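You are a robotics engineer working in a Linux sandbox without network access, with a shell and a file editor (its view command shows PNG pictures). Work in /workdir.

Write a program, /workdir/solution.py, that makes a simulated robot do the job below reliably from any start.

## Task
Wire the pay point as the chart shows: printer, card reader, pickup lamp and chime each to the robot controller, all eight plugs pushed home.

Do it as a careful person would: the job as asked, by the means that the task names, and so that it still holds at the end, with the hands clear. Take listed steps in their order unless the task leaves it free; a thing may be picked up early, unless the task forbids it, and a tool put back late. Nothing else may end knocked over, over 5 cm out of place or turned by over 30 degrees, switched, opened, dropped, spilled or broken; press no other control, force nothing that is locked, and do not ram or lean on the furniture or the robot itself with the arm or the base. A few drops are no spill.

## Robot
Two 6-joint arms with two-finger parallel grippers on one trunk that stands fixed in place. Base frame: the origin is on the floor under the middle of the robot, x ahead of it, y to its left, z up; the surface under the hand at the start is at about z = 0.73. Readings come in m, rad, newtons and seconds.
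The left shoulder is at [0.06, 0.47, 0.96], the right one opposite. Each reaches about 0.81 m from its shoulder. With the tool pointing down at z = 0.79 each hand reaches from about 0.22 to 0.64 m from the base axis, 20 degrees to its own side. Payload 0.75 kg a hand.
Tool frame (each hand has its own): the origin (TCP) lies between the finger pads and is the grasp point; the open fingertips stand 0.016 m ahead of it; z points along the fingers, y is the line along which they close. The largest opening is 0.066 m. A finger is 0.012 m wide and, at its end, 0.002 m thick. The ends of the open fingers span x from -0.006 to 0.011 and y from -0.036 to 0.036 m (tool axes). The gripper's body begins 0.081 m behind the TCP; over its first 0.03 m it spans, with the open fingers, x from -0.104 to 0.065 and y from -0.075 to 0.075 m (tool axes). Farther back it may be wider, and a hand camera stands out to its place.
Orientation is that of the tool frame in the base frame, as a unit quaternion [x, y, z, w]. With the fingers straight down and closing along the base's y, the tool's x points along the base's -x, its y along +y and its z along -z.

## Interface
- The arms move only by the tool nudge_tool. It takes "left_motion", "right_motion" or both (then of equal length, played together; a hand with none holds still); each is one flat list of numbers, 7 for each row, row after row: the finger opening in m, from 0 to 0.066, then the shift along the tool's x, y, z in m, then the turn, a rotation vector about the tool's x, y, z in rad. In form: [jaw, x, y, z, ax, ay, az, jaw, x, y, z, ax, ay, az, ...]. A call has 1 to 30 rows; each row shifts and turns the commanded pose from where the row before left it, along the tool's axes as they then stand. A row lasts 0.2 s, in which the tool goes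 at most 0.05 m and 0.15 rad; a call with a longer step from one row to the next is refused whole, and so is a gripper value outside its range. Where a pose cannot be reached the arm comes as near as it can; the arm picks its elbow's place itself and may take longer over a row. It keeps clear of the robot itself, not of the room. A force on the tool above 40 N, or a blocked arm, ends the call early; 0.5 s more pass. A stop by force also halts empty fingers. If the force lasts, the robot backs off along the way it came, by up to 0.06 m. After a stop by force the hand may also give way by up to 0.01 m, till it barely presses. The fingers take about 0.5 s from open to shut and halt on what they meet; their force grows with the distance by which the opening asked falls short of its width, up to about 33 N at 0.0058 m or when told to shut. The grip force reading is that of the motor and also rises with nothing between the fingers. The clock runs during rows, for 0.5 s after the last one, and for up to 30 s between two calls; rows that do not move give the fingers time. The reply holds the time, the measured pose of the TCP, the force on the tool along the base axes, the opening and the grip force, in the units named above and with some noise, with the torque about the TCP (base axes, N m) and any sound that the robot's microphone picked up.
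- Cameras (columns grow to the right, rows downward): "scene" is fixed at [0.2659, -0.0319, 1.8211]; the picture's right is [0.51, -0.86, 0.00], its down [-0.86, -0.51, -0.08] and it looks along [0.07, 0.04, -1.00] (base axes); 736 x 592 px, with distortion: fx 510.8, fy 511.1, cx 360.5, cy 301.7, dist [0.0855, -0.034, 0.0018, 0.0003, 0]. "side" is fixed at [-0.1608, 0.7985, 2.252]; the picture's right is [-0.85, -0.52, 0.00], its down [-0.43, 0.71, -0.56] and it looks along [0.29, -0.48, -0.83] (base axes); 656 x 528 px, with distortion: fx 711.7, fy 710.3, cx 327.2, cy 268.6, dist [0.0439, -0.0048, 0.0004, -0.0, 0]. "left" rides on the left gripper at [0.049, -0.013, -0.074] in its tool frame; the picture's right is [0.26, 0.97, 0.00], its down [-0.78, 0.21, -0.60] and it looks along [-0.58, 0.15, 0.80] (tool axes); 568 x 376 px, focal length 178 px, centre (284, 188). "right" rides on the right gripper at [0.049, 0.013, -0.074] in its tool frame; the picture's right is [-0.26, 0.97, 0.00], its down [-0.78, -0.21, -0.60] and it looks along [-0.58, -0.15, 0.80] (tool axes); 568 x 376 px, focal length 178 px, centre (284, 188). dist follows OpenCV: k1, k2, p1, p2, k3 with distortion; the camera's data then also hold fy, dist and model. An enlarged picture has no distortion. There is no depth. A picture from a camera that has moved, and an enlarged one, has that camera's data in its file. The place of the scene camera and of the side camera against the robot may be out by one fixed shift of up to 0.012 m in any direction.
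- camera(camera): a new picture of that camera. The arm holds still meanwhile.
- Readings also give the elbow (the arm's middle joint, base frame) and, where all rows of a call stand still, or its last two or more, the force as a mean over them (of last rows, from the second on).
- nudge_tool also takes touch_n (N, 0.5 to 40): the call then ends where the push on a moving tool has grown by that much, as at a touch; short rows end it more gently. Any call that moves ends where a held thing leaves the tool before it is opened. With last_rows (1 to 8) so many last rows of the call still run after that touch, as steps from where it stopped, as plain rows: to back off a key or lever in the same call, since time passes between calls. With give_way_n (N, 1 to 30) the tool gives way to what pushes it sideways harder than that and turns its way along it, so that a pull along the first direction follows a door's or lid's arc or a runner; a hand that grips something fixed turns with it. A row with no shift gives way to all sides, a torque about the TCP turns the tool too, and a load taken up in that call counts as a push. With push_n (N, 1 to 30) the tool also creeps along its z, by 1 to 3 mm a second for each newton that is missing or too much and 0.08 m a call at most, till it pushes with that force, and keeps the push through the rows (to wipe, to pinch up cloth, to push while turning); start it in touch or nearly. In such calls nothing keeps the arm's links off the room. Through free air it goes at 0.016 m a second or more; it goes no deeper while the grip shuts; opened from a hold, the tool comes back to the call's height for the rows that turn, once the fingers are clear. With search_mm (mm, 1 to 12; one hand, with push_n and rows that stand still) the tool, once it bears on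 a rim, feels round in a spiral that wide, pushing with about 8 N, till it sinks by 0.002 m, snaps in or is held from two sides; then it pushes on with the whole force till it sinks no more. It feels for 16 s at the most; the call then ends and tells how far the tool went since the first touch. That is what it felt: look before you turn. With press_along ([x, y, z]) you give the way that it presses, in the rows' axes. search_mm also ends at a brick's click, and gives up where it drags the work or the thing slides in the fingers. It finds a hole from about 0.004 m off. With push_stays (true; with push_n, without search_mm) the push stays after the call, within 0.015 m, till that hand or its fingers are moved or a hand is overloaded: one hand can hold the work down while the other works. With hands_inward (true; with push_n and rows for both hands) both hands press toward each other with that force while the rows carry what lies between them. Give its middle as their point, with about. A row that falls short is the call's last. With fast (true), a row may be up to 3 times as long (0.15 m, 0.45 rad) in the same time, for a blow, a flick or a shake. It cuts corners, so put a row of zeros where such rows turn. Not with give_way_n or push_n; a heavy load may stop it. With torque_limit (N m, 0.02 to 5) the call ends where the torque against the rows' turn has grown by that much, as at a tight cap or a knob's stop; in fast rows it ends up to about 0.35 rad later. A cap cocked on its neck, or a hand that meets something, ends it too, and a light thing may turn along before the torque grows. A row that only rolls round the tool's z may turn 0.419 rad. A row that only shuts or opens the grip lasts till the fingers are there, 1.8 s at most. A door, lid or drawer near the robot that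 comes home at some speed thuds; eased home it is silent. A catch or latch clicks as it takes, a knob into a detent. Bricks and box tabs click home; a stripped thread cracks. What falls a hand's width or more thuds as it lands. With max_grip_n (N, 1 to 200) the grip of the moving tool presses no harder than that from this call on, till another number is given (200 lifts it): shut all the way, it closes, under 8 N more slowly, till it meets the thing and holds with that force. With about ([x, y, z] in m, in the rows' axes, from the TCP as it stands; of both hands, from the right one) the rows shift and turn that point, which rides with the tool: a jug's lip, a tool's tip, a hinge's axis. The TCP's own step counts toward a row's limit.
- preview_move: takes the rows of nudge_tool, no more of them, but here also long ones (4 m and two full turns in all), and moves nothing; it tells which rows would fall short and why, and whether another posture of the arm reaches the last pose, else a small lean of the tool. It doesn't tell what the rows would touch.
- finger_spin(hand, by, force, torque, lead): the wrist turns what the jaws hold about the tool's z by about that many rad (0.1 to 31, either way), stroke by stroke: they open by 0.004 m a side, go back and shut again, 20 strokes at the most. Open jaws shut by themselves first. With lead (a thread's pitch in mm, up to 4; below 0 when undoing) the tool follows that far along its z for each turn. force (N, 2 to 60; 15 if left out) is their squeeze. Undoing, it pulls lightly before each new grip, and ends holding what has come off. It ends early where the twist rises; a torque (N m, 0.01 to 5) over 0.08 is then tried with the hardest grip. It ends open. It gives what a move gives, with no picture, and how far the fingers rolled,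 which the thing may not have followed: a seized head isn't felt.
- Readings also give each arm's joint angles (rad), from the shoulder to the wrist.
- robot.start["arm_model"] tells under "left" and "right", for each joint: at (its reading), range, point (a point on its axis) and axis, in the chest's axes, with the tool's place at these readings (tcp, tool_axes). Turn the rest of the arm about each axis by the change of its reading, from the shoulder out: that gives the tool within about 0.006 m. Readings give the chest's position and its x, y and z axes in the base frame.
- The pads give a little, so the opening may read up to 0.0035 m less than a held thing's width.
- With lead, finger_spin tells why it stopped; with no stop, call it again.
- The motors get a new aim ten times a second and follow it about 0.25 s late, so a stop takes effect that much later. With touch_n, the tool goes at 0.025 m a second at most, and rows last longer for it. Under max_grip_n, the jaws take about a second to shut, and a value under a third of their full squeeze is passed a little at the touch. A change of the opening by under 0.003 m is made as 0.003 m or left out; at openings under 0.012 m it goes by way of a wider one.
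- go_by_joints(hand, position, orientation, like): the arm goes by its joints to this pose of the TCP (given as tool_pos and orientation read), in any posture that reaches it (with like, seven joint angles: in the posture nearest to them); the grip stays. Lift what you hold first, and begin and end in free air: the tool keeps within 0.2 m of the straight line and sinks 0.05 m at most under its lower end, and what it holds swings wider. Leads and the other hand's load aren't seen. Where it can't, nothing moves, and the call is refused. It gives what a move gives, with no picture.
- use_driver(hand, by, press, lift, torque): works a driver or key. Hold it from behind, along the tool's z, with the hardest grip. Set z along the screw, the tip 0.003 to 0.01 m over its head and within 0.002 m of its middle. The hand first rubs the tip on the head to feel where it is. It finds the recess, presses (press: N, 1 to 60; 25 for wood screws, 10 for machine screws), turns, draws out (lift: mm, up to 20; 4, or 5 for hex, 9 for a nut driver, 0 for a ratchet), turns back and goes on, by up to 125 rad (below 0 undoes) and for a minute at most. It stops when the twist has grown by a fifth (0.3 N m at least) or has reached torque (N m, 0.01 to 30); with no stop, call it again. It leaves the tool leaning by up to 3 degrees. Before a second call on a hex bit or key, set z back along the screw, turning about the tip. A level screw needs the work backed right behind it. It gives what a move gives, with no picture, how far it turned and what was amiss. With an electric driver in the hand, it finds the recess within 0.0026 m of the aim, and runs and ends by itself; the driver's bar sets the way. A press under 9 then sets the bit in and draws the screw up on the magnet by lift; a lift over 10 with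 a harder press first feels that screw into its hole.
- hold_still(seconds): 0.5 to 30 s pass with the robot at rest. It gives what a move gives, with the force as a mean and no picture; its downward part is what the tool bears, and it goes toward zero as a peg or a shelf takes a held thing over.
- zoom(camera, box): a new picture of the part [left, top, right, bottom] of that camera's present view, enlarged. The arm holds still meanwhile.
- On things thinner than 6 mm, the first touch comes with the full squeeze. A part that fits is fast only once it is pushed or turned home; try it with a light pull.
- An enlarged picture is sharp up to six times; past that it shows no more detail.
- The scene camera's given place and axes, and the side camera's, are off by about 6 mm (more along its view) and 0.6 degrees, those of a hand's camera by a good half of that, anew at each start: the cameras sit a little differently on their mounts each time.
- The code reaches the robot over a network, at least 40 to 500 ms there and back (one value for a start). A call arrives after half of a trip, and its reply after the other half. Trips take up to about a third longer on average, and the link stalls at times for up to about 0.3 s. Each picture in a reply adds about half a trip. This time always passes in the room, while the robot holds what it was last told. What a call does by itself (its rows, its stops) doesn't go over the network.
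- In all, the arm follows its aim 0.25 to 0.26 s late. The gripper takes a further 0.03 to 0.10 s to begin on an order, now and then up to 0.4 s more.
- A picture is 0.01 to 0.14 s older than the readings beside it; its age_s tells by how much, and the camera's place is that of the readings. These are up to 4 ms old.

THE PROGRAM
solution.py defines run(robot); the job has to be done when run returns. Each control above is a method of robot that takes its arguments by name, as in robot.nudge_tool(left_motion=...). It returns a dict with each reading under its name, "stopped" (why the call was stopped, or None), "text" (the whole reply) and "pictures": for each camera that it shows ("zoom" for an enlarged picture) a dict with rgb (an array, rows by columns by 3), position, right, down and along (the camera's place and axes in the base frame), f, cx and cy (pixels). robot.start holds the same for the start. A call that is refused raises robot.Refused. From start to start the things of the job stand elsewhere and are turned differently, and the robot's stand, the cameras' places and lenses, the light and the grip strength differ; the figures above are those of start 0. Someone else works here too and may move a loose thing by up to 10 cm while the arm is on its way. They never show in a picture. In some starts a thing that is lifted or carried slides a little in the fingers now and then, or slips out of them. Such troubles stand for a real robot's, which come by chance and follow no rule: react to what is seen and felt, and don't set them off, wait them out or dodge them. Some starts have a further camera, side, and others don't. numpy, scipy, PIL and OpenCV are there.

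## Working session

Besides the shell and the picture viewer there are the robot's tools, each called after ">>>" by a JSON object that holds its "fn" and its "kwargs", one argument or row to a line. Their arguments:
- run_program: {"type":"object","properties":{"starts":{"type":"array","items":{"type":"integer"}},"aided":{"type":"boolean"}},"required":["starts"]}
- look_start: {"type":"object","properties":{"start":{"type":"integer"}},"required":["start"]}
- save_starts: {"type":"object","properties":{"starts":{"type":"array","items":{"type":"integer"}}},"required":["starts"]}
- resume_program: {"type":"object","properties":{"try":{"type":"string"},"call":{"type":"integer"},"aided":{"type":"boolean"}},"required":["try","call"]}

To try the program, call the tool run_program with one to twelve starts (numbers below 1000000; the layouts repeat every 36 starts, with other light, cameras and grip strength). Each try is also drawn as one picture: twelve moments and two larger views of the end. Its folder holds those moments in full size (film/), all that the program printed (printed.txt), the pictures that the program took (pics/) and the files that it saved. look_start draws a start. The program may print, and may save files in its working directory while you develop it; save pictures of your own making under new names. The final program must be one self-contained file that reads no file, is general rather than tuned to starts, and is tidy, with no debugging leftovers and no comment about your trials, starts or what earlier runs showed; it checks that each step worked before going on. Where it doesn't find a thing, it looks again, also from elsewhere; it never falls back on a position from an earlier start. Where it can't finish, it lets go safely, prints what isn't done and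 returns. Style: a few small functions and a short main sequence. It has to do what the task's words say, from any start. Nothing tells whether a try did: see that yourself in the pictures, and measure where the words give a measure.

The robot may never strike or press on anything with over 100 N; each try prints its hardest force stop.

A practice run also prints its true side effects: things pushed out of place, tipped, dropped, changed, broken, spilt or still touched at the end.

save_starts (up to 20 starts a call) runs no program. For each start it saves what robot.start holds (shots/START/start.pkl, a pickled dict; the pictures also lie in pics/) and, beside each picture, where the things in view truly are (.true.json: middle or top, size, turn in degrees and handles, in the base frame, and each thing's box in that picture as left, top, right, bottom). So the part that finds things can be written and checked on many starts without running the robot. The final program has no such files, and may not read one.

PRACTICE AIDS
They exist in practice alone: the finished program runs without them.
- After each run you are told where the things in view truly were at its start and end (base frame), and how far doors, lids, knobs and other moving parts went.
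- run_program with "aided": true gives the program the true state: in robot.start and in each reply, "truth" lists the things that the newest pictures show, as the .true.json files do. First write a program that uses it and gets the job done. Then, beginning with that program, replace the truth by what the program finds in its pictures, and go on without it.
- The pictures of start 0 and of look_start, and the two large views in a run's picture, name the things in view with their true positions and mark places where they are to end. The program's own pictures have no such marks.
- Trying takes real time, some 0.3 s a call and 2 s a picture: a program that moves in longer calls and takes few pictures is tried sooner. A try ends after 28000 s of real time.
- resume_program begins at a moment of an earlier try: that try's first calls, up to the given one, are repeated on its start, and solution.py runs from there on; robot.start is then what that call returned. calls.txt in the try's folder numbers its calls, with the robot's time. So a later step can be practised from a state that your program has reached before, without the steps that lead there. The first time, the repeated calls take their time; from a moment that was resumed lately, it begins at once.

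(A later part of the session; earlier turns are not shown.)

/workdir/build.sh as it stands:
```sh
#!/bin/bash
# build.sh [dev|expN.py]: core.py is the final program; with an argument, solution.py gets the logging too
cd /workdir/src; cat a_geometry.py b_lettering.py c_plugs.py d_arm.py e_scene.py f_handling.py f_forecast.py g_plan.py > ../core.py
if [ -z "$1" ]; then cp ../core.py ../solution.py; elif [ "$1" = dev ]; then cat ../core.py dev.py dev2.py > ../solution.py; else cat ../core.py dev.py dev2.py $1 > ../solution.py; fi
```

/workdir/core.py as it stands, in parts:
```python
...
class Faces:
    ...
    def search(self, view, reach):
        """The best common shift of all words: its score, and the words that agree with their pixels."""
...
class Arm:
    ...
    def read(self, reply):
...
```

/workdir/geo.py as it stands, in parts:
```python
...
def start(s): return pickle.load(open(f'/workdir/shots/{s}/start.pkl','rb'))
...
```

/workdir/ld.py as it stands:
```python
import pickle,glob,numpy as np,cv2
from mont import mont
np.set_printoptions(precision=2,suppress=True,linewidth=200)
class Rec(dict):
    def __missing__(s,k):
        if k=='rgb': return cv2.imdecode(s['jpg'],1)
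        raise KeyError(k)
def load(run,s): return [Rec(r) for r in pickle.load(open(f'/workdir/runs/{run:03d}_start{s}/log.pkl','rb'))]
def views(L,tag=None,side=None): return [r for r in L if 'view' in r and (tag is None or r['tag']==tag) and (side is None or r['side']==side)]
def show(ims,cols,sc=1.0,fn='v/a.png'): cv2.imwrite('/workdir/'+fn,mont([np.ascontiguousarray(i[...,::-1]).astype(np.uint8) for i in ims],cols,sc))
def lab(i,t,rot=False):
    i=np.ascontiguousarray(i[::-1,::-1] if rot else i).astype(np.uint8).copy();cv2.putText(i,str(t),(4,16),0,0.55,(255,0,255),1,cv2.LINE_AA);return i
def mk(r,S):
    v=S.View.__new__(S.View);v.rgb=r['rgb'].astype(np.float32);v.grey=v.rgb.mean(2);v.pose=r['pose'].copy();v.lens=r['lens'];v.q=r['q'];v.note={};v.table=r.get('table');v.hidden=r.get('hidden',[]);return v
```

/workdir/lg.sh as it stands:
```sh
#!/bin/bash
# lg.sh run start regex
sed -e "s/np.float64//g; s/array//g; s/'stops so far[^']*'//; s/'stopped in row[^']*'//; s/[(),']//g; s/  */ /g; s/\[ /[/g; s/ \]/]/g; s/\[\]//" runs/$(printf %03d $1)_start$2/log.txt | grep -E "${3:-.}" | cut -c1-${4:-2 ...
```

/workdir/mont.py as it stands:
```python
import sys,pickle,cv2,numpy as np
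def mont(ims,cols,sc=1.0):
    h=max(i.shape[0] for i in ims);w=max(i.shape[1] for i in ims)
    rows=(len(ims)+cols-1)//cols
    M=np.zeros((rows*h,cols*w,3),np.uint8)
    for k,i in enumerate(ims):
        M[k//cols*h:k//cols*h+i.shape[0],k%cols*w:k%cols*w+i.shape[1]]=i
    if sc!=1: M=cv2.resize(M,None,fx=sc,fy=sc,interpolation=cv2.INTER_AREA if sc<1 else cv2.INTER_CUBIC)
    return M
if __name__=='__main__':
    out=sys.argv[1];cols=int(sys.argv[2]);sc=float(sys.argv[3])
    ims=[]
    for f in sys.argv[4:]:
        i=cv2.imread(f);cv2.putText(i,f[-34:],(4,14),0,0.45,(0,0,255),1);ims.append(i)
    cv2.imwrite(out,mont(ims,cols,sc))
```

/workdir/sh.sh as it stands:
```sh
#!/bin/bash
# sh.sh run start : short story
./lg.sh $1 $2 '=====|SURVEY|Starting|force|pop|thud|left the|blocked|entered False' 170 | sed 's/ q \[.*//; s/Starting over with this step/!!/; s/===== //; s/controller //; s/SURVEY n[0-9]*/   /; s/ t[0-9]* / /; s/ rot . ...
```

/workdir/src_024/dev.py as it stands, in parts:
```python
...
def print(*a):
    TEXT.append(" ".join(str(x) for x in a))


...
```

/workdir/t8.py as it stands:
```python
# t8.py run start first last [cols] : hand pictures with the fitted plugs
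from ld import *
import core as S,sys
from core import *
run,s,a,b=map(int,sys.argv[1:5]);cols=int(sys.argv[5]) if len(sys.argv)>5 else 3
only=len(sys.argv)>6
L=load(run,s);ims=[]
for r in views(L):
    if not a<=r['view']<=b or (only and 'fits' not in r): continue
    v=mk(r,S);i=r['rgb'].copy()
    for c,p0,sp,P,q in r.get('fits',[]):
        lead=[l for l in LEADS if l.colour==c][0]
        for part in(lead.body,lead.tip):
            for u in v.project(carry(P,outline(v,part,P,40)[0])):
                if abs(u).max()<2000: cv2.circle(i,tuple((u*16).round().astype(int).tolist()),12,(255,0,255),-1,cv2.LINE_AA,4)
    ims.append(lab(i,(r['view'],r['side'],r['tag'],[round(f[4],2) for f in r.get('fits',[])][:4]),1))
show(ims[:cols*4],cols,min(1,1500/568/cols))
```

```bash
cd /workdir; ./lg.sh 27 326 '=====|EDGE|pinched|looked|lined|entered|lean|HEARD' 150 | head -50; python - <<'E'
from ld import *
for r in load(27,326):
    if 'reply' in r and 65<=r['n']<=102 and r['call']=='nudge_tool' and 'right_motion' in r['args']:
        p=r['reply'];print(r['n'],len(r['args'].get('right_motion',[]))//7,np.array(p['right_tool_pos'])*1000,np.array(p['right_joint angles'])[[0,1,3,4,5,6]],p['right_ft_force'],p['right_width'])
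E
```

```text
===== plug_in n65 t2125 right white -128 49 16 controller PAY tilt 32 q [0.9 1.04 0.89 -0.55 0.91 1.2]
 EDGE n70 white z 10.6 [35. 1. 16.]
 EDGE n73 white z 10.6 [34. 1. 16.]
 pinched n78 miss [2.62 -2.04 0.97] w 16.1 grip 25.9
 looked n83 tip [-152.65 6.44 33.05] rot [12. 28. 265.] F [0.4 0.4 -2.6] w 16.1 slip [-0.3 -0.3 22.8]
 looked n87 tip [-51.93 0.36 41.08] rot [2. -6. -4.] F [-2.3 -3.4 1.] w 16.1 slip [-0.5 -0.1 17.2]
 looked n91 tip [-15.93 2.59 1.89] rot [1. -1. 5.] F [-0.9 -2.7 -0.1] w 16.1 slip [-0.6 -0.1 20.7]
 lined n94 tip [-2.31 1.03 -0.52] rot [-1. -0. 3.] F [-3. -3.3 0.8] w 16.1 slip [-0.6 -0.1 20.7]
 looked n97 tip [3.36 0.35 -0.08] rot [-9. 25. 25.] F [-11.1 0.3 6.9] w 16.1 slip [-0.8 0.3 3.5]
 entered True n97 tip [3.36 0.35 -0.08] rot [-9. 25. 25.] F [-11.1 0.3 6.9] w 16.1 slip [-0.8 0.3 3.5]
 lean 4 n98 tip [3.29 0.63 0.41] rot [2. -3. 3.] F [-4.07 0.78 1.26] w 16.1 slip [-0.8 0.3 3.5]
 lean 7 n99 tip [3.29 0.54 0.62] rot [2. -3. 3.] F [-7.3 -2.16 -3.62] w 16.1 slip [-0.8 0.3 3.5]
 lean 10 n100 tip [3.24 0.47 0.54] rot [1. 7. 0.] F [-12.24 -4.65 -2.71] w 16.1 slip [-0.8 0.3 3.5]
 lean 13 n101 tip [3.54 0.26 0.41] rot [0. 4. -3.] F [-15.16 -0.39 1.7] w 16.1 slip [-0.8 0.3 3.5]
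 lean 16 n102 tip [3.65 0.26 0.44] rot [0. 3. -3.] F [-15.97 -0.64 1.47] w 16.1 slip [-0.8 0.3 3.5]
 HEARD 103 nudge_tool [heard: snap]
 lean 19 n103 tip [7.56 -0.5 0.53] rot [5. -5. 0.] F [-13.63 3.38 -3.36] w 16.1 slip [-0.8 0.3 3.5]
 lean 12 n104 tip [7.55 -0.41 0.49] rot [-3. -3. 1.] F [-15.47 -3.06 1.91] w 16.1 slip [-0.8 0.3 3.5]
 lean 17 n105 tip [7.66 -0.41 0.44] rot [-6. 2. -0.] F [-20.41 -3.05 1.85] w 16.1 slip [-0.8 0.3 3.5]
66 30 [364.1 -85.  894.1] [ 1.06  0.41  1.63 -0.5   0.92  1.01] [-0.6, -2.3, 0.0] 0.035
67 8 [372.3 -11.8 847.7] [ 1.11  0.62  1.48 -0.61  0.76  1.24] [-0.6, -2.9, 1.8] 0.035
68 4 [392.4  -9.8 804.5] [ 1.08  0.72  1.46 -0.67  0.66  1.3 ] [-0.8, -1.2, 1.4] 0.035
71 14 [392.6  -7.2 769.8] [ 0.98  0.72  1.67 -0.77  0.11  1.57] [1.4, 1.3, -1.6] 0.0259
74 6 [392.2  -7.8 769.2] [ 0.97  0.72  1.69 -0.96  0.09  1.76] [1.0, 1.3, -0.4] 0.0259
75 5 [391.8  -9.7 756.7] [ 0.98  0.74  1.69 -1.18  0.09  1.98] [0.5, -0.7, 0.3] 0.0259
76 3 [391.5  -9.9 753.9] [ 0.98  0.75  1.68 -1.14  0.09  1.95] [-3.3, -6.4, 7.0] 0.0262
77 6 [392.6  -9.7 754.5] [ 0.97  0.75  1.68 -1.11  0.09  1.92] [0.7, -0.8, -0.2] 0.0259
78 3 [392.9 -10.  754.5] [ 0.97  0.75  1.68 -1.12  0.1   1.92] [0.1, -0.9, 1.4] 0.0161
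79 14 [361.  -22.2 760.6] [ 1.12  0.74  1.6  -0.83  0.55  1.54] [-1.1, -2.1, 0.8] 0.0161
80 6 [359.8 -24.7 809.6] [ 1.12  0.64  1.6  -0.7   0.65  1.38] [-0.6, -0.7, -3.0] 0.0161
81 2 [361.2 -22.7 821.4] [ 1.12  0.62  1.6  -0.69  0.65  1.38] [0.4, 0.4, -2.6] 0.0161
84 13 [453.2 -13.3 841.7] [ 1.01  0.8   1.18 -0.62  0.9   1.35] [-2.5, -2.8, 0.4] 0.0161
85 2 [460.3 -21.6 828.8] [ 0.99  0.83  1.17 -0.63  0.9   1.35] [-2.3, -3.4, 1.0] 0.0161
88 4 [475.3 -11.2 803.8] [ 0.98  0.91  1.1  -0.63  0.85  1.33] [-1.4, -2.1, 0.4] 0.0161
89 3 [490.3 -19.1 792.6] [ 0.95  0.95  1.06 -0.63  0.85  1.32] [-2.5, -4.0, -1.1] 0.0161
90 4 [496.4 -19.5 790. ] [ 0.94  0.97  1.02 -0.61  0.88  1.28] [-0.9, -2.7, -0.1] 0.0161
92 3 [506.4 -22.5 788.6] [ 0.92  0.99  0.98 -0.6   0.88  1.26] [-2.5, -3.6, 1.1] 0.0161
93 2 [509.  -21.1 788.5] [ 0.92  1.    0.96 -0.59  0.89  1.24] [-2.8, -2.6, 0.6] 0.0161
94 2 [510.  -21.  787.6] [ 0.92  1.01  0.95 -0.59  0.89  1.24] [-3.0, -3.3, 0.8] 0.0161
95 3 [511.5 -20.1 788.3] [ 0.92  1.02  0.92 -0.58  0.92  1.23] [-8.7, -8.2, 2.5] 0.0161
96 3 [517.1 -22.2 788.4] [ 0.9   1.03  0.89 -0.52  0.93  1.14] [-11.1, 0.3, 6.9] 0.0161
98 11 [516.6 -21.4 788.1] [ 0.91  1.03  0.91 -0.56  0.91  1.2 ] [-4.2, 1.3, 1.6] 0.0161
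99 6 [516.6 -21.5 788.3] [ 0.91  1.03  0.91 -0.56  0.91  1.2 ] [-7.1, -3.8, -3.2] 0.0161
100 9 [516.7 -21.5 788.5] [ 0.91  1.03  0.9  -0.55  0.92  1.19] [-13.4, -5.1, -2.2] 0.0161
101 9 [516.9 -21.6 788.3] [ 0.91  1.03  0.9  -0.55  0.92  1.2 ] [-14.9, -0.8, 1.6] 0.0161
102 5 [517.  -21.6 788.3] [ 0.91  1.03  0.9  -0.55  0.92  1.2 ] [-16.4, -2.4, 1.2] 0.0161
```

```bash
cd /workdir && cp -r src src_027 && python - <<'E'
import glob,re
for d in sorted(glob.glob('runs/0[12][0-9]_start*/log.txt'),key=lambda d:(int(re.search(r'start(\d+)',d)[1])%36,d)):
    run,s=map(int,re.search(r'(\d+)_start(\d+)',d).groups())
    if run<17 or run>21: continue
    T=open(d).read().split('\n');P=[set(re.findall(r'\w>\w',l)) for l in T if l.startswith('PILE')]
    f=lambda a,b:''.join('X' if {a+'>'+b,b+'>'+a}<=p else a if a+'>'+b in p else b if b+'>'+a in p else '.' for p in P)
    print('%2d %3d steps %2d troubles %2d'%(s%36,s,sum(l.startswith('=====') for l in T),sum(l.startswith('Starting') for l in T)),f('b','w').ljust(22),f('g','r').ljust(22))
E
```

```text
 0 144 steps 12 troubles  0 .w....w.wwww           rr....rrrrrr          
 1 181 steps 15 troubles  1 .......wwwwwwww        .rr.rrrrrrrXXrg       
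 2 146 steps 16 troubles  4 ...wXwwwwwwwwwXw       .......rrrrrrrrr      
 2 182 steps 31 troubles 11 ...wwwwwwwwwwwwwwwwwwwwwwwwwwXw ........rrrrrrrrrrrrrrrrrrrrrrr
 3 147 steps 13 troubles  0 ..wwwwwwwwXww          .rrrrrrrrrrrr         
 3 183 steps 15 troubles  0 ....wwwwwwww.ww        .rrrrr.rrrrrrrr       
 4 148 steps 12 troubles  0 .wwwwww.wwww           ..rrrrrr...r          
 6 150 steps 14 troubles  0 wwwwww.w.www..         ......rXXrXXXr        
 7 187 steps 16 troubles  0 .w..w.....wwwwww       ..........ggg.rr      
 8 152 steps 11 troubles  0 .......wwww            rr.......rr           
 9 153 steps 14 troubles  0 ..wwwwwwwX.www         ........rrrr.r        
10 154 steps 16 troubles  0 ........bbbXXXXb       rrrrr.rrrrrrr.rr      
11 155 steps 11 troubles  0 b.bXwXXXXww            rrgggrrrrrr           
12 156 steps 20 troubles  3 ..........wXwwwwwb.w   .......rrXXXXXrXXXXX  
12 192 steps 14 troubles  0 ..wwXXw.wwwwww         ..........rrrr        
13 157 steps 12 troubles  0 .........www           ..rrrrr.rrrr          
14 158 steps 14 troubles  0 ......wwwwww.w         ......g.rrrrrr        
15 159 steps 17 troubles  2 ......bbbbbbbbbb.      .......rrrrr..rrr     
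15 195 steps 15 troubles  1 Xw.w.wbbbbbbbbb        .......rrr.rrrr       
16 196 steps 14 troubles  0 X..........www         rrrr....rrrrrr        
17 161 steps  9 troubles  0 w..bbbbbb              gggggggXX             
18 162 steps 14 troubles  1 .wwwwwwwwwwXww         .......rrrrrrr        
19 163 steps 13 troubles  0 .wwww.wwwwwww          ........ggggg         
21 201 steps 16 troubles  0 ....wwwwXXXwwXww       rrrrrgr..rrrrrr.      
22 202 steps 10 troubles  0 wwwwwwwww.             .....gg.gg            
23 203 steps 14 troubles  0 ........bbbbbb         .........rr.rr        
24 168 steps 11 troubles  0 ........www            rrr...rrrrr           
25 169 steps 15 troubles  2 XXwwwwXXwwXwwww        XXXXXXXXXrrrXXr       
25 205 steps 10 troubles  0 XwwwXwwwww             XXXXXXXXXX            
26 170 steps 10 troubles  0 w..wwwwwww             rrrrgggggg            
27 207 steps 10 troubles  0 ....bbbwbb             rrrrr....r            
28 208 steps 13 troubles  0 ..wwwwwwww..w          ggg...rrrrrrr         
29 173 steps 18 troubles  0 .....w........bbbb     ....gggg.g.gggggXX    
29 209 steps 14 troubles  0 ...wwwXXXXbXXb         .........rrrrr        
30 210 steps 17 troubles  1 ..........ww.wwww      .......gggggggggg     
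31 175 steps 11 troubles  0 .wwww.wwwww            rrrrrrrrr..           
33 177 steps 15 troubles  2 .....bbbbbbbbbb        ......rrrgrrrrr       
33 213 steps 13 troubles  1 ......bbbbbbb          ........rrrrr         
34 178 steps 13 troubles  0 ..wwwww..wwww          .g.ggggg.....         
35 179 steps 12 troubles  0 .wwXXwwww...           rrrrrr.r..rr          
```

```bash
cd /workdir && ./build.sh dev && python -c "import solution"
```

```text
(no output)
```

>>> {"fn": "run_program", "kwargs": {
  "starts": [362,398,434,470,385,372]
}}

```text
start 362: the program ran to its end; ended at 1484 s after 684 calls; force stops 0; side effects: none; picture: runs/028_start362/film.png
truly, at the start (base frame, m): blue lead middle [0.331, 0.105, 0.734]; blue plug middle [0.38, -0.027, 0.737], turned -124.0 degrees; blue plug middle [0.471, 0.11, 0.737], turned -124.0 degrees; white lead middle [0.241, 0.157, 0.733]; white plug middle [0.363, 0.092, 0.736], turned -83.0 degrees; white plug middle [0.34, 0.254, 0.736], turned -82.0 degrees; red lead middle [0.422, -0.458, 0.733]; red plug middle [0.504, -0.345, 0.736], turned -72.0 degrees; red plug middle [0.554, -0.501, 0.736], turned -72.0 degrees; green lead middle [0.311, -0.176, 0.733]; green plug middle [0.407, -0.074, 0.736], turned -79.0 degrees; green plug middle [0.438, -0.235, 0.736], turned -79.0 degrees
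truly, at the end (base frame, m): blue lead middle [0.426, 0.141, 0.75]; blue plug middle [0.526, 0.028, 0.772], turned -90.0 degrees; blue plug middle [0.526, 0.272, 0.772], turned -90.0 degrees; white lead middle [0.426, 0.094, 0.751]; white plug middle [0.524, -0.024, 0.772], turned -90.0 degrees; white plug middle [0.524, 0.14, 0.772], turned -90.0 degrees; red lead middle [0.416, -0.16, 0.75]; red plug middle [0.525, -0.076, 0.772], turned -90.0 degrees; red plug middle [0.525, -0.24, 0.772], turned -90.0 degrees; green lead middle [0.424, -0.245, 0.749]; green plug middle [0.527, -0.128, 0.772], turned -90.0 degrees; green plug middle [0.527, -0.365, 0.772], turned -90.0 degrees
All eight plugs are home. 15 steps 2 troubles

start 398: the program ran to its end; ended at 1474 s after 642 calls; force stops 0; side effects: none; picture: runs/028_start398/film.png
truly, at the start (base frame, m): blue lead middle [0.331, 0.105, 0.734]; blue plug middle [0.38, -0.027, 0.737], turned -124.0 degrees; blue plug middle [0.471, 0.109, 0.737], turned -124.0 degrees; white lead middle [0.241, 0.157, 0.733]; white plug middle [0.363, 0.092, 0.736], turned -83.0 degrees; white plug middle [0.34, 0.254, 0.736], turned -82.0 degrees; red lead middle [0.422, -0.458, 0.733]; red plug middle [0.504, -0.346, 0.736], turned -72.0 degrees; red plug middle [0.554, -0.502, 0.736], turned -72.0 degrees; green lead middle [0.311, -0.176, 0.733]; green plug middle [0.407, -0.074, 0.736], turned -79.0 degrees; green plug middle [0.438, -0.235, 0.736], turned -79.0 degrees; wiring chart middle [0.76, -0.128, 0.863], turned -93.0 degrees
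truly, at the end (base frame, m): blue lead middle [0.425, 0.15, 0.748]; blue plug middle [0.527, 0.028, 0.772], turned -90.0 degrees; blue plug middle [0.526, 0.272, 0.772], turned -90.0 degrees; white lead middle [0.415, 0.065, 0.748]; white plug middle [0.524, -0.024, 0.772], turned -90.0 degrees; white plug middle [0.524, 0.14, 0.772], turned -90.0 degrees; red lead middle [0.416, -0.16, 0.748]; red plug middle [0.525, -0.076, 0.771], turned -90.0 degrees; red plug middle [0.525, -0.24, 0.772], turned -90.0 degrees; green lead middle [0.424, -0.247, 0.748]; green plug middle [0.527, -0.128, 0.772], turned -90.0 degrees; green plug middle [0.527, -0.365, 0.772], turned -90.0 degrees
All eight plugs are home. 13 steps 0 troubles

start 434: the program ran to its end; ended at 1238 s after 633 calls; force stops 0; side effects: none; picture: runs/028_start434/film.png
truly, at the start (base frame, m): blue lead middle [0.331, 0.105, 0.734]; blue plug middle [0.38, -0.027, 0.737], turned -124.0 degrees; blue plug middle [0.471, 0.11, 0.737], turned -124.0 degrees; white lead middle [0.241, 0.157, 0.733]; white plug middle [0.363, 0.092, 0.736], turned -83.0 degrees; white plug middle [0.34, 0.254, 0.736], turned -82.0 degrees; red lead middle [0.422, -0.458, 0.733]; red plug middle [0.504, -0.345, 0.736], turned -72.0 degrees; red plug middle [0.554, -0.501, 0.736], turned -72.0 degrees; green lead middle [0.311, -0.176, 0.733]; green plug middle [0.407, -0.074, 0.736], turned -79.0 degrees; green plug middle [0.438, -0.235, 0.736], turned -79.0 degrees; wiring chart middle [0.76, -0.128, 0.863], turned -93.0 degrees
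truly, at the end (base frame, m): blue lead middle [0.424, 0.143, 0.748]; blue plug middle [0.526, 0.028, 0.772], turned -90.0 degrees; blue plug middle [0.526, 0.272, 0.772], turned -90.0 degrees; white lead middle [0.424, 0.089, 0.75]; white plug middle [0.525, -0.024, 0.772], turned -90.0 degrees; white plug middle [0.524, 0.14, 0.772], turned -90.0 degrees; red lead middle [0.416, -0.16, 0.749]; red plug middle [0.525, -0.076, 0.772], turned -90.0 degrees; red plug middle [0.525, -0.24, 0.772], turned -90.0 degrees; green lead middle [0.424, -0.245, 0.748]; green plug middle [0.527, -0.128, 0.772], turned -90.0 degrees; green plug middle [0.527, -0.365, 0.772], turned -90.0 degrees
All eight plugs are home. 13 steps 1 troubles

start 470: the program ran to its end; ended at 1463 s after 665 calls; force stops 0; side effects: none; picture: runs/028_start470/film.png
truly, at the start (base frame, m): blue lead middle [0.331, 0.105, 0.734]; blue plug middle [0.38, -0.027, 0.737], turned -124.0 degrees; blue plug middle [0.471, 0.11, 0.737], turned -124.0 degrees; white lead middle [0.241, 0.157, 0.733]; white plug middle [0.363, 0.092, 0.736], turned -83.0 degrees; white plug middle [0.34, 0.254, 0.736], turned -82.0 degrees; red lead middle [0.422, -0.458, 0.733]; red plug middle [0.504, -0.345, 0.736], turned -72.0 degrees; red plug middle [0.554, -0.501, 0.736], turned -72.0 degrees; green lead middle [0.311, -0.176, 0.733]; green plug middle [0.407, -0.074, 0.736], turned -79.0 degrees; green plug middle [0.438, -0.235, 0.736], turned -79.0 degrees
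truly, at the end (base frame, m): blue lead middle [0.425, 0.151, 0.748]; blue plug middle [0.527, 0.028, 0.772], turned -90.0 degrees; blue plug middle [0.526, 0.272, 0.772], turned -90.0 degrees; white lead middle [0.416, 0.068, 0.748]; white plug middle [0.524, -0.024, 0.772], turned -90.0 degrees; white plug middle [0.524, 0.14, 0.772], turned -90.0 degrees; red lead middle [0.416, -0.159, 0.748]; red plug middle [0.525, -0.076, 0.772], turned -90.0 degrees; red plug middle [0.525, -0.24, 0.772], turned -90.0 degrees; green lead middle [0.424, -0.246, 0.748]; green plug middle [0.527, -0.128, 0.772], turned -90.0 degrees; green plug middle [0.527, -0.365, 0.772], turned -90.0 degrees
All eight plugs are home. 13 steps 0 troubles

start 385: the program ran to its end; ended at 1573 s after 667 calls; force stops 0; side effects: none; picture: runs/028_start385/film.png
truly, at the start (base frame, m): blue lead middle [0.318, 0.074, 0.734]; blue plug middle [0.416, -0.026, 0.737], turned -101.0 degrees; blue plug middle [0.444, 0.132, 0.737], turned -99.0 degrees; white lead middle [0.296, 0.205, 0.733]; white plug middle [0.434, 0.183, 0.737], turned -66.0 degrees; white plug middle [0.358, 0.328, 0.736], turned -62.0 degrees; red lead middle [0.265, -0.303, 0.733]; red plug middle [0.403, -0.29, 0.737], turned -122.0 degrees; red plug middle [0.32, -0.432, 0.736], turned -121.0 degrees; green lead middle [0.326, -0.179, 0.734]; green plug middle [0.431, -0.085, 0.736], turned -84.0 degrees; green plug middle [0.449, -0.249, 0.736], turned -84.0 degrees
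truly, at the end (base frame, m): blue lead middle [0.425, 0.149, 0.748]; blue plug middle [0.527, 0.028, 0.772], turned -90.0 degrees; blue plug middle [0.526, 0.272, 0.772], turned -90.0 degrees; white lead middle [0.415, 0.061, 0.748]; white plug middle [0.524, -0.024, 0.771], turned -90.0 degrees; white plug middle [0.524, 0.14, 0.772], turned -90.0 degrees; red lead middle [0.422, -0.18, 0.75]; red plug middle [0.524, -0.076, 0.771], turned -90.0 degrees; red plug middle [0.525, -0.24, 0.771], turned -90.0 degrees; green lead middle [0.425, -0.236, 0.749]; green plug middle [0.527, -0.128, 0.772], turned -90.0 degrees; green plug middle [0.527, -0.365, 0.772], turned -90.0 degrees
All eight plugs are home. 12 steps 2 troubles

start 372: the program ran to its end; ended at 1194 s after 606 calls; force stops 0; side effects: none; picture: runs/028_start372/film.png
truly, at the start (base frame, m): blue lead middle [0.307, -0.012, 0.733]; blue plug middle [0.375, -0.134, 0.737], turned -115.0 degrees; blue plug middle [0.444, 0.014, 0.737], turned -115.0 degrees; white lead middle [0.367, 0.2, 0.733]; white plug middle [0.486, 0.13, 0.736], turned -84.0 degrees; white plug middle [0.47, 0.293, 0.736], turned -84.0 degrees; red lead middle [0.373, -0.49, 0.733]; red plug middle [0.503, -0.442, 0.736], turned -106.0 degrees; red plug middle [0.458, -0.6, 0.736], turned -106.0 degrees; green lead middle [0.384, -0.294, 0.733]; green plug middle [0.501, -0.217, 0.736], turned -92.0 degrees; green plug middle [0.495, -0.381, 0.736], turned -92.0 degrees
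truly, at the end (base frame, m): blue lead middle [0.425, 0.049, 0.748]; blue plug middle [0.526, -0.072, 0.772], turned -90.0 degrees; blue plug middle [0.526, 0.172, 0.772], turned -90.0 degrees; white lead middle [0.416, -0.041, 0.749]; white plug middle [0.524, -0.124, 0.772], turned -90.0 degrees; white plug middle [0.524, 0.04, 0.772], turned -90.0 degrees; red lead middle [0.422, -0.274, 0.752]; red plug middle [0.525, -0.176, 0.772], turned -90.0 degrees; red plug middle [0.525, -0.34, 0.772], turned -90.0 degrees; green lead middle [0.424, -0.337, 0.749]; green plug middle [0.527, -0.228, 0.772], turned -90.0 degrees; green plug middle [0.527, -0.465, 0.772], turned -90.0 degrees
All eight plugs are home. 12 steps 0 troubles
```

```bash
cd /workdir; for s in 362 434 385; do echo "--- $s"; ./lg.sh 28 $s '=====|Starting|EDGE|pop|thud|left the|entered False' 120 | sed 's/ q \[.*//; s/Starting over with this step/!!/; s/===== //; s/controller //; s/ t[0-9]* / /'; done; for s in 398 470 372; do echo "--- $s"; ./lg.sh 28 $s 'Starting|EDGE|pop|thud|left the|entered False' 120; done;  ./sh.sh 28 398 | grep -v '^  '
```

```text
--- 362
relay n28 right green -89 -183 10 -130 -257 0 tilt 10
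relay n57 left white -161 144 6 -200 -3 0 tilt 22
plug_in n91 left blue -167 14 -2 NET tilt 32
plug_in n149 left blue -94 141 -30 printer NET tilt 22
plug_in n205 right green -117 -24 23 SOUND tilt 22
plug_in n263 left white -182 309 21 reader DATA tilt 32
plug_in n314 right red -22 -292 19 LAMP tilt 22
plug_in n379 right red -40 -358 -55 lamp POWER tilt 22
plug_in n429 right green -129 -249 -17 chime IN tilt 22
relay n484 left white -147 18 -96 -95 56 0 tilt 16
 EDGE n489 white z 12.4 [-74. 34. -88.]
!!: the white plug does not lie as it seemed to.
relay n504 left white -147 19 -96 -95 56 0 tilt 16
 EDGE n510 white z 12.6 [-73. 34. -87.]
!!: the white plug does not lie as it seemed to.
tug n524 left -141 72 100 [-0.04 0. 0.]
relay n549 right white -192 16 -113 -130 26 0 tilt 10
tug n583 right -126 18 120 [-0.08 0. 0.]
plug_in n608 right white -196 -50 -85 PAY tilt 32
--- 434
relay n27 right green -89 -183 10 -130 -257 0 tilt 10
relay n55 left white -161 144 6 -200 -3 0 tilt 26
plug_in n89 right green -120 -20 15 SOUND tilt 22
plug_in n145 left blue -86 146 0 printer NET tilt 22
relay snug n201 left blue -163 3 -53 -130 78 0 tilt 10
relay snug n232 left white -164 60 -51 -200 -3 0 tilt 22
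!!: something is under the left hand.
plug_in n254 left white -182 305 -1 reader DATA tilt 32
relay snug n309 left white -155 69 -46 -200 26 0 tilt 10
plug_in n341 left blue -122 68 -22 NET tilt 32
plug_in n399 right white -118 -37 -28 PAY tilt 38
plug_in n454 right red -22 -292 17 LAMP tilt 22
plug_in n503 right red -41 -360 -54 lamp POWER tilt 22
plug_in n557 right green -137 -237 -16 chime IN tilt 22
--- 385
relay n28 left white -92 241 24 -200 -3 0 tilt 22
plug_in n61 left blue -112 23 -4 NET tilt 32
plug_in n121 left blue -126 177 -15 printer NET tilt 22
plug_in n177 right green -97 -35 6 SOUND tilt 22
tug n242 left -78 352 -160 [-0.12 0. 0.]
!!: the fingers do not hold the cable alone.
relay n261 right white -175 -28 -51 -95 -33 0 tilt 10
plug_in n292 left white -80 298 51 reader DATA tilt 32
plug_in n346 right white -90 -32 -17 PAY tilt 38
 entered False n376 tip [1.01 0.69 1.68] rot [-18. -12. 8.] F [-2.4 -3.5 0.9] w 15.8 slip [-0.8 2.1 -39.]
 entered False n388 tip [-1.48 2.81 -1.94] rot [-3. 4. 4.] F [-6.3 -5.5 1.3] w 15.8 slip [-0.9 2.2 -44.7]
 entered False n401 tip [-1.48 3.07 -1.32] rot [8. 8. 2.] F [-6.9 -5.2 2.4] w 15.8 slip [-1. 2.2 -41.1]
!!: the white plug does not find PAY.
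plug_in n420 right red -125 -249 -32 LAMP tilt 22
plug_in n467 right green -85 -202 -3 chime IN tilt 22
plug_in n537 right red -212 -359 -85 lamp POWER tilt 22
plug_in n588 right white -85 33 0 PAY tilt 38
--- 398
--- 470
 entered False n298 tip [0.27 4.1 -2.17] rot [-19. 17. 34.] F [-7.9 -1.3 0.1] w 15.8 slip [0.9 -1.6 231.1]
--- 372
relay n27 R green -89 -183 10 -130 -257 0 tilt 10
relay n55 L white -161 144 5 -200 -3 0 tilt 26
plug_in n87 L blue -84 148 1 printer NET tilt 22
relay snug n137 L blue -163 2 -51 -130 78 0 tilt 10
relay snug n170 L white -159 57 -51 -200 26 0 tilt 10
plug_in n211 R green -120 -20 14 SOUND tilt 22
tug n277 L -234 292 -170 [-0.04 0. 0.]
plug_in n308 L white -212 300 14 reader DATA tilt 32
plug_in n360 R white -189 3 -22 PAY tilt 38
plug_in n413 L blue -149 26 -75 NET tilt 32
plug_in n473 R red -21 -293 17 LAMP tilt 22
plug_in n520 R red -41 -360 -54 lamp POWER tilt 22
plug_in n566 R green -141 -235 -18 chime IN tilt 22
```

```bash
cd /workdir && ./lg.sh 28 385 . 170 | awk '/===== plug_in n346/{p=1} /SURVEY/{if(p)exit} p' | grep -v locate | head -70; python t8.py 28 385 346 402 4 1
```

```text
===== plug_in n346 t842 right white -90 -32 -17 controller PAY tilt 38 q [0.93 1.07 0.89 -0.75 0.92 1.31]
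 fit 351 white 1.00 [0.2 -1.4 1.2 -40.1 -6. 4.4]
 fit 354 white 0.99 [-0.5 0.1 0.2 -11.8 14.2 -2.7]
 pinched n357 miss [1.03 -0.08 0.66] w 15.8 grip 28.0
 fit 362 white 0.81 [-0.5 -0.2 1.3 0.2 2.7 0.9]
 fit 362 white 0.81 [-0.4 -0.2 1.3 2.1 1.6 0.4]
 fit 362 white 0.83 [-0.3 -0.3 1.2 3.8 1.1 -0.2]
 looked n362 tip [-121.83 -49.77 36.12] rot [-1. -1. -310.] F [0.9 2.7 -2.3] w 15.8 slip [-0.5 1.3 2.7]
 fit 366 white 1.00 [-0.2 0. 0.1 0. -8.8 -0.2]
 looked n366 tip [-55.51 2.28 40.48] rot [5. -13. 10.] F [-1.7 -2. -0.3] w 15.8 slip [-0.7 1.4 -6.2]
 fit 370 white 0.98 [-0.1 0. 0. 0. 0.6 -0.1]
 looked n370 tip [-15.82 4.55 2.02] rot [6. -6. 11.] F [-2.7 -3.8 0.9] w 15.8 slip [-0.8 1.4 -5.6]
 lined n373 tip [-1.08 0.21 -0.36] rot [-0. 5. -5.] F [-3. -3. 0.8] w 15.8 slip [-0.8 1.4 -5.6]
 STOP 375 stopped in row 3 right hand: it sank and bears again or is held from two sides; the commanded pose is now t
 fit 376 white 0.89 [-0.1 0. 0.7 -0. -33.5 -0.1]
 looked n376 tip [1.01 0.69 1.68] rot [-18. -12. 8.] F [-2.4 -3.5 0.9] w 15.8 slip [-0.8 2.1 -39.]
 entered False n376 tip [1.01 0.69 1.68] rot [-18. -12. 8.] F [-2.4 -3.5 0.9] w 15.8 slip [-0.8 2.1 -39.]
 fit 381 white 0.95 [-0.1 0. 0.1 -0. -7.3 -0.1]
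 looked n381 tip [-55.04 -0.68 41.97] rot [-1. -15. 8.] F [2.2 3.3 -2.] w 15.8 slip [-0.9 2.2 -46.4]
 fit 385 white 0.99 [-0. 0. 0. 0. 1.7 -0.]
 looked n385 tip [-16.65 4.26 2.48] rot [1. -2. 6.] F [-3.5 -3.6 1.1] w 15.8 slip [-0.9 2.2 -44.7]
 lined n387 tip [-3.15 0.44 -0.17] rot [-2. 2. 2.] F [-1.4 -2. 0.6] w 15.8 slip [-0.9 2.2 -44.7]
 entered False n388 tip [-1.48 2.81 -1.94] rot [-3. 4. 4.] F [-6.3 -5.5 1.3] w 15.8 slip [-0.9 2.2 -44.7]
 fit 393 white 0.93 [-0.1 0. 0. -0. -2.1 0.1]
 looked n393 tip [-53.62 -0.9 40.56] rot [-0. -7. 0.] F [2.3 3.5 -1.6] w 15.8 slip [-1.1 2.2 -46.7]
 fit 397 white 0.99 [0. 0. -0.1 0. 5.6 0.]
 looked n397 tip [-16.77 3.65 0.88] rot [0. -1. 7.] F [-3.4 -3.7 0.8] w 15.8 slip [-1. 2.2 -41.1]
 lined n400 tip [-1.8 -0.33 -1.24] rot [-4. 1. -0.] F [-2.3 -3.3 1.8] w 15.8 slip [-1. 2.2 -41.1]
 entered False n401 tip [-1.48 3.07 -1.32] rot [8. 8. 2.] F [-6.9 -5.2 2.4] w 15.8 slip [-1. 2.2 -41.1]
Starting over with this step: the white plug does not find controller PAY.
 unbent n409 F [0.45 0.48 0.11]
```

View /workdir/v/a.png

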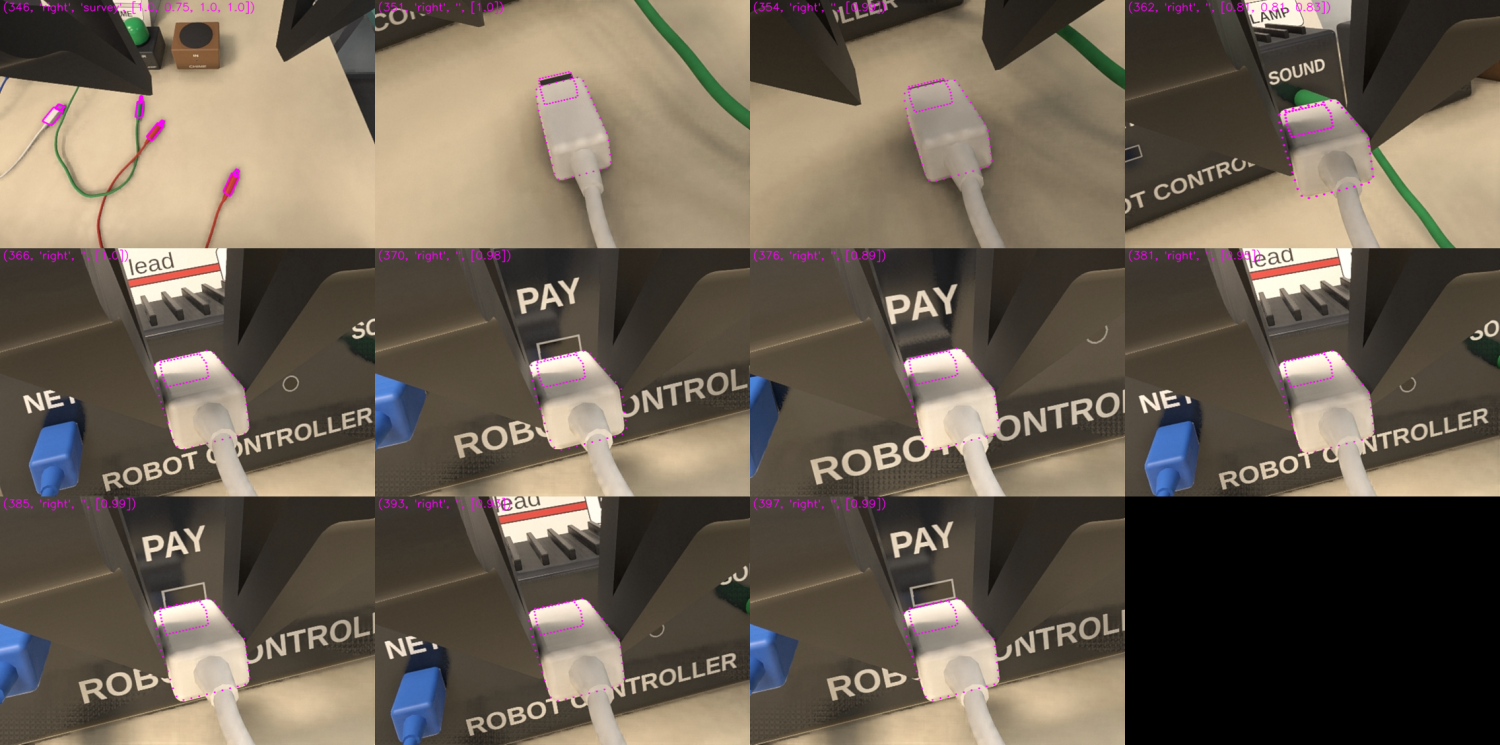

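```bash
cd /workdir && ./build.sh && diff final_024.py solution.py; grep -nE "open\(|truetype|load_default|pickle|truth|import " solution.py; awk 'length>135' solution.py | wc -l; wc -l solution.py; md5sum solution.py
```

```text
258c258
<         self.reach = tip[0] * MM
---
>         self.reach, self.round = tip[0] * MM, not body[1]
359c359,361
<             fit = fit_plug(view, lead, pose, spread)
---
>             rolls = (0, -0.55, 0.55) if spread[3] > 0.2 and not lead.round else (0,)
>             guesses = [frame(Z * 0.005 * abs(roll)) @ pose @ frame(turn=X * roll) for roll in rolls]
>             fit = max((fit_plug(view, lead, guess, spread) for guess in guesses), key=lambda fit: fit[1])
769a772,806
> def hand_points(jaw):
>     """Points round the fingers and on the front of the gripper's body."""
>     cuts = [finger(side, jaw, length)[3:] for side in (-1, 1) for length in (0, 7, 15, 25, 40, 60, 80, 97)]
>     fingers = [grid(*np.linspace(cut.min(0), cut.max(0), 3).T[:2], cut[:1, 2]) for cut in cuts]
>     return np.concatenate([*fingers, grid(np.linspace(-104, 65, 6), np.linspace(-75, 75, 5), [-81]) * MM])
> 
> 
> def bumps(points, boxes=()):
>     """Whether any of the points is in or near a device, the chart or one of these boxes."""
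>     return any(((points > low - 0.005) & (points < high + 0.005)).all(1).any() for low, high in [*BOXES, CHART, *boxes])
> 
> 
> def on_edge(lead, plug):
>     """How far its cable has rolled a plug, beyond what the fingers set right as they shut."""
>     roll = 0 if lead.round else np.arctan2(plug[2, 1], plug[2, 2])
>     return roll - np.clip(roll, -0.2, 0.2)
> 
> 
> def grasp(arm, lead, plug, tilt):
>     """The tool astride a plug and clear of the table; it rolls with a plug on an edge as far as room and wrist allow."""
>     level = astride(lead, plug, tilt, max(lead.height / 2 + 0.0008 - plug[2, 3], 0))
>     for roll in np.trim_zeros(on_edge(lead, plug) * np.array([1, 0.75, 0.5])):
>         pose = plug @ frame(turn=X * roll) @ inv(plug) @ level
>         points, q = carry(pose, hand_points(arm.jaw)), arm.joints(pose)
>         if q is not None and abs(q - arm.angles(level)).max() < 1 and not bumps(points):
>             return frame(Z * max(0.0008 - points[:, 2].min(), 0)) @ pose
>     return level
> 
> 
> def unrolled(tool):
>     """The tool with its fingers at one height."""
>     across = tool[:3, 1]
>     return tool @ frame(turn=tool[:3, :3].T @ np.cross(across, across * [1, 1, 0]) / norm(across[:2]))
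> 
> 
813c850
<         sink(arm, astride(lead, plug @ hold, tilt, above), short * sense)
---
>         sink(arm, frame(Z * above) @ grasp(arm, lead, plug @ hold, tilt), short * sense)
815,817c852,856
<         if plug is None:
<             raise Trouble(f"the {lead.colour} plug is not where it was seen")
<     pinch(arm, astride(lead, plug @ hold, tilt, max(lead.height / 2 + 0.0008 - plug[2, 3], 0)))
---
>         if plug is None or abs(on_edge(lead, plug)) > 0.55:
>             raise Trouble(f"the {lead.colour} plug does not lie as it seemed to")
>         if on_edge(lead, plug):
>             arm.jaw = min(arm.jaw, lead.width + 0.009)
>     pinch(arm, grasp(arm, lead, plug @ hold, tilt))
827c866
<     arm.go(frame([min(back[0], 0), back[1], 0.008]) @ arm.tool(), 0.02)
---
>     arm.go(frame([min(back[0], 0), back[1], 0.008]) @ unrolled(arm.tool()), 0.02)
845c884
<     arm.go(frame([-0.012, 0, 0.05]) @ arm.tool(), 0.02)
---
>     arm.go(frame([-0.012, 0, 0.05]) @ unrolled(arm.tool()), 0.02)
1102,1108d1140
< def hand_points(jaw):
<     """Points round the fingers and on the front of the gripper's body."""
<     cuts = [finger(side, jaw, length)[3:] for side in (-1, 1) for length in (0, 7, 15, 25, 40, 60, 80, 97)]
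<     fingers = [grid(*np.linspace(cut.min(0), cut.max(0), 3).T[:2], cut[:1, 2]) for cut in cuts]
<     return np.concatenate([*fingers, grid(np.linspace(-104, 65, 6), np.linspace(-75, 75, 5), [-81]) * MM])
< 
< 
1178d1209
<         points = carry(pose, hand_points(lead.width + SPARE))
1181c1212
<         if any(((points > low - 0.005) & (points < high + 0.005)).all(1).any() for low, high in [*BOXES, CHART, *plugs]):
---
>         if bumps(carry(pose, hand_points(lead.width + SPARE)), plugs):
10:from collections import Counter
11:from contextlib import suppress
12:from functools import lru_cache, partial
13:from itertools import permutations
15:import cv2
16:import numpy as np
17:from numpy.linalg import inv, norm
18:from PIL import Image, ImageDraw, ImageFont
19:from scipy.optimize import least_squares
20:from scipy.spatial.transform import Rotation
152:    ImageDraw.Draw(sheet).text((60, 60), letter, 255, ImageFont.load_default(200), stroke_width=5, stroke_fill=255)
3
1387 solution.py
220d961f7e5a9117b918545073e47c90  solution.py
```

```bash
cd /workdir && cat src/b_lettering.py; python - <<'E'
import ast,re
s=open('solution.py').read();t=ast.parse(s)
names=[n.name for n in ast.walk(t) if isinstance(n,(ast.FunctionDef,ast.ClassDef))]+[x.id for n in t.body if isinstance(n,ast.Assign) for y in n.targets for x in ast.walk(y) if isinstance(x,ast.Name)]
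print('unused:',[n for n in names if len(re.findall(r'\b'+n+r'\b',s))<2])
E
```

```text
# ---------------------------------------------------------------- the devices' faces

# Text, its middle (y, z) and letter height in mm, and its ink: light (1) or dark (-1).
LABELS = [("TICKET PRINTER", 324.05, 15.65, 7.83, 1), ("NET", 323.7, 60.4, 7.82, 1),
          ("CARD READER", 191.3, 15.65, 5.76, -1), ("DATA", 191.2, 60.35, 7.85, -1),
          ("ROBOT CONTROLLER", 0, 15.7, 8.54, 1), ("NET", 78.45, 60.45, 7.82, 1), ("PAY", 26.1, 60.3, 7.82, 1),
          ("LAMP", -26.2, 60.45, 7.82, 1), ("SOUND", -78.1, 60.45, 7.54, 1),
          ("PICKUP LAMP", -191.2, 15.65, 6.22, 1), ("POWER", -191.3, 60.35, 7.13, 1),
          ("CHIME", -317.15, 15.65, 8.56, 1), ("IN", -317.15, 60.4, 7.85, 1)]
# Advance, left edge and right edge of the letters, and kerning, where a capital is 1409 high.
TYPE = dict(A=(1479, 51, 1425), B=(1479, 137, 1386), C=(1479, 84, 1423), D=(1479, 137, 1393), E=(1366, 137, 1286),
            H=(1479, 137, 1341), I=(569, 137, 432), K=(1479, 137, 1460), L=(1251, 137, 1188), M=(1706, 137, 1569),
            N=(1479, 137, 1341), O=(1593, 84, 1507), P=(1366, 137, 1296), R=(1479, 137, 1437), S=(1366, 59, 1286),
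            T=(1251, 23, 1229), U=(1479, 123, 1353), W=(1933, 2, 1931), Y=(1366, 35, 1333))
KERNING = dict(AT=-152, TA=-152, PA=-152, AY=-188)
# Place along the row, width and height (0 if round) in mm, and how light the rim and the inside look.
SOCKETS = {"printer NET": (323.8, 13.2, 9.6, 1, -0.6), "reader DATA": (191.2, 13.4, 5.8, 0, -1),
           "controller NET": (78.6, 13.2, 9.6, 1, 0), "controller PAY": (26.2, 13.6, 6.1, 1, 0),
           "controller LAMP": (-26.2, 7.1, 0, 1, 0), "controller SOUND": (-78.6, 5.1, 0, 1, 0),
           "lamp POWER": (-191.3, 7.1, 0, 1, 0), "chime IN": (-317.2, 5.1, 0, 1, -0.6)}
SOCKET_HEIGHT = 42


def set_type(text, middle, height):
    """Each letter of a label with its middle and width."""
    pen, spans = 0, []
    for i, letter in enumerate(text):
        advance, left, right = TYPE.get(letter, (569, 0, 0))
        if right:
            spans.append((letter, pen + left, pen + right))
        pen += advance + KERNING.get(text[i:i + 2], 0)
    scale, centre = height / 1409, (spans[0][1] + spans[-1][2]) / 2
    return [(letter, middle - ((a + b) / 2 - centre) * scale, (b - a) * scale) for letter, a, b in spans]


def glyph(letter):
    sheet = Image.new("L", (400, 400))
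    ImageDraw.Draw(sheet).text((60, 60), letter, 255, ImageFont.load_default(200), stroke_width=5, stroke_fill=255)
    return cv2.GaussianBlur(np.pad(np.asarray(sheet.crop(sheet.getbbox()), np.float32) / 255, 8), (0, 0), 1.5)


class Faces:
    """A drawing of the lettering and the sockets, by which a camera finds its place."""
    GRAIN, LEFT, TOP = 0.2, 400, 79

    def __init__(self):
        y, z = np.meshgrid(self.LEFT - np.arange(4000) * self.GRAIN, self.TOP - np.arange(400) * self.GRAIN)
        self.drawing, self.marks, self.words = np.zeros(y.shape, np.float32), [], []
        for text, middle, level, height, ink in LABELS:
            letters = set_type(text, middle, height)
            for letter, at, width in letters:
                self.draw(glyph(letter) * ink, at, level, width, height * (1.03 if letter in "COS" else 1))
                self.marks.append((at, level, width + 1.6, height + 2.4))
            for part in np.array_split(np.array([l[1:] for l in letters]), max(1, round(len(letters) / 4))):
                left, right = part[0] @ [1, 0.5], part[-1] @ [1, -0.5]
                self.words.append(((left + right) / 2, level, left - right + 3, height + 5))
        for at, width, height, rim, inside in SOCKETS.values():
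            dy, dz = abs(y - at), abs(z - SOCKET_HEIGHT)
            out = np.maximum(dy - width / 2, dz - height / 2) if height else np.hypot(dy, dz) - width / 2
            self.drawing += rim * np.clip((0.45 - abs(out)) / self.GRAIN, 0, 1)
            self.drawing += inside * np.clip((0.1 - 0.3 * rim - out) / self.GRAIN, 0, 1)
            self.marks.append((at, SOCKET_HEIGHT, width + 3, (height or width) + 3))

    def draw(self, shape, y, z, width, height):
        size = np.array(shape.shape[::-1])
        scale = np.array([width, height]) / self.GRAIN / (size - 16)
        corner = np.array([self.LEFT - y, self.TOP - z]) / self.GRAIN - scale * (size - 1) / 2
        self.drawing += cv2.warpAffine(shape, np.c_[np.diag(scale), corner], self.drawing.shape[::-1])

    def likeness(self, view, mark, reach, grain):
        """How like a mark the picture is at each shift within reach (mm) of its expected place."""
        y, z, width, height = mark
        centre = np.array([0, y, z]) * MM
        half, room = (np.array([width, height]) / 2 / grain).astype(int), (np.array(reach) / grain).astype(int) + 1
        detail = norm(view.project(centre + [Y * MM, Z * MM]) - view.project(centre), axis=1)
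        blur = np.clip(np.hypot(0.7 / (detail + 1e-6), grain / 2), 0, 2) / self.GRAIN
        size = (2 * half * grain / self.GRAIN).astype(int) + 25
        patch = cv2.getRectSubPix(self.drawing, size, ((self.LEFT - y) / self.GRAIN, (self.TOP - z) / self.GRAIN))
        patch, scale = cv2.GaussianBlur(patch, (0, 0), blur[0], sigmaY=blur[1]), grain / self.GRAIN
        patch = cv2.warpAffine(patch, np.c_[np.eye(2) * scale, (size - 1) / 2 - scale * half], 2 * half + 1,
                               flags=cv2.INTER_LINEAR | cv2.WARP_INVERSE_MAP)
        seen = view.flatten(view.grey, centre + np.r_[0, half + room] * grain * MM, -Y * grain * MM, -Z * grain * MM,
                            2 * (half + room) + 1)
        grit = np.random.default_rng(0).normal(0, 1.5, seen.shape).astype(np.float32)
        return cv2.matchTemplate(seen + grit * (grain > 0.5), patch, cv2.TM_CCOEFF_NORMED)

    def search(self, view, reach):
        """The best common shift of all words: its score, and the words that agree with their pixels."""
        words = [w for w in self.words if abs(w[0] * MM - view.pose[1, 3]) < 0.45]
        maps = [self.likeness(view, word, reach, 0.8) for word in words]
        votes = sum(cv2.dilate(np.maximum(m - 0.5, 0) ** 2, np.ones((13, 13))) for m in maps)
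        _, score, _, best = cv2.minMaxLoc(cv2.blur(votes, (7, 7)))
        corner, found = np.maximum(np.array(best) - 10, 0), []
        for (y, z, _, _), like in zip(words, maps):
            _, value, _, at = cv2.minMaxLoc(like[corner[1]:corner[1] + 21, corner[0]:corner[0] + 21])
            shift = (corner + at - np.array(like.shape[::-1]) // 2) * 0.8
            if value > 0.6:
                found.append([0, y * MM, z * MM, *view.project(np.r_[0, [y, z] - shift] * MM)])
        return score, np.array(found)

    def match(self, view, reach):
        """The letters and sockets that show near their expected places, with their pixels."""
        grain, found, covered = max(0.2, reach / 8), [], shade(view, view.hidden)
        for y, z, width, height in self.marks:
            corners = np.array([[0, y + a * width, z + b * height] for a in (-.45, .45) for b in (-.45, .45)]) * MM
            if view.sees(corners).all() and not sample(covered, view.project(corners)[None]).any():
                value, shift = peak(self.likeness(view, (y, z, width, height), (reach, reach), grain))
                if value > 0.7:
                    found.append([0, y * MM, z * MM, *view.project(np.r_[0, [y, z] - shift * grain] * MM)])
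        return np.array(found)


def summit(a, b, c):
    """Where a parabola through three even samples tops out, from the middle one."""
    return 0.5 * (a - c) / np.minimum(a - 2 * b + c, -1e-9)


def peak(like):
    """A map's highest value and its place from the map's middle."""
    _, value, _, (i, j) = cv2.minMaxLoc(like)
    if not (0 < i < like.shape[1] - 1 and 0 < j < like.shape[0] - 1):
        return 0, np.zeros(2)
    place = [i + summit(*like[j, i - 1:i + 2]), j + summit(*like[j - 1:j + 2, i])]
    return value, place - np.array(like.shape[::-1]) // 2
unused: []
```

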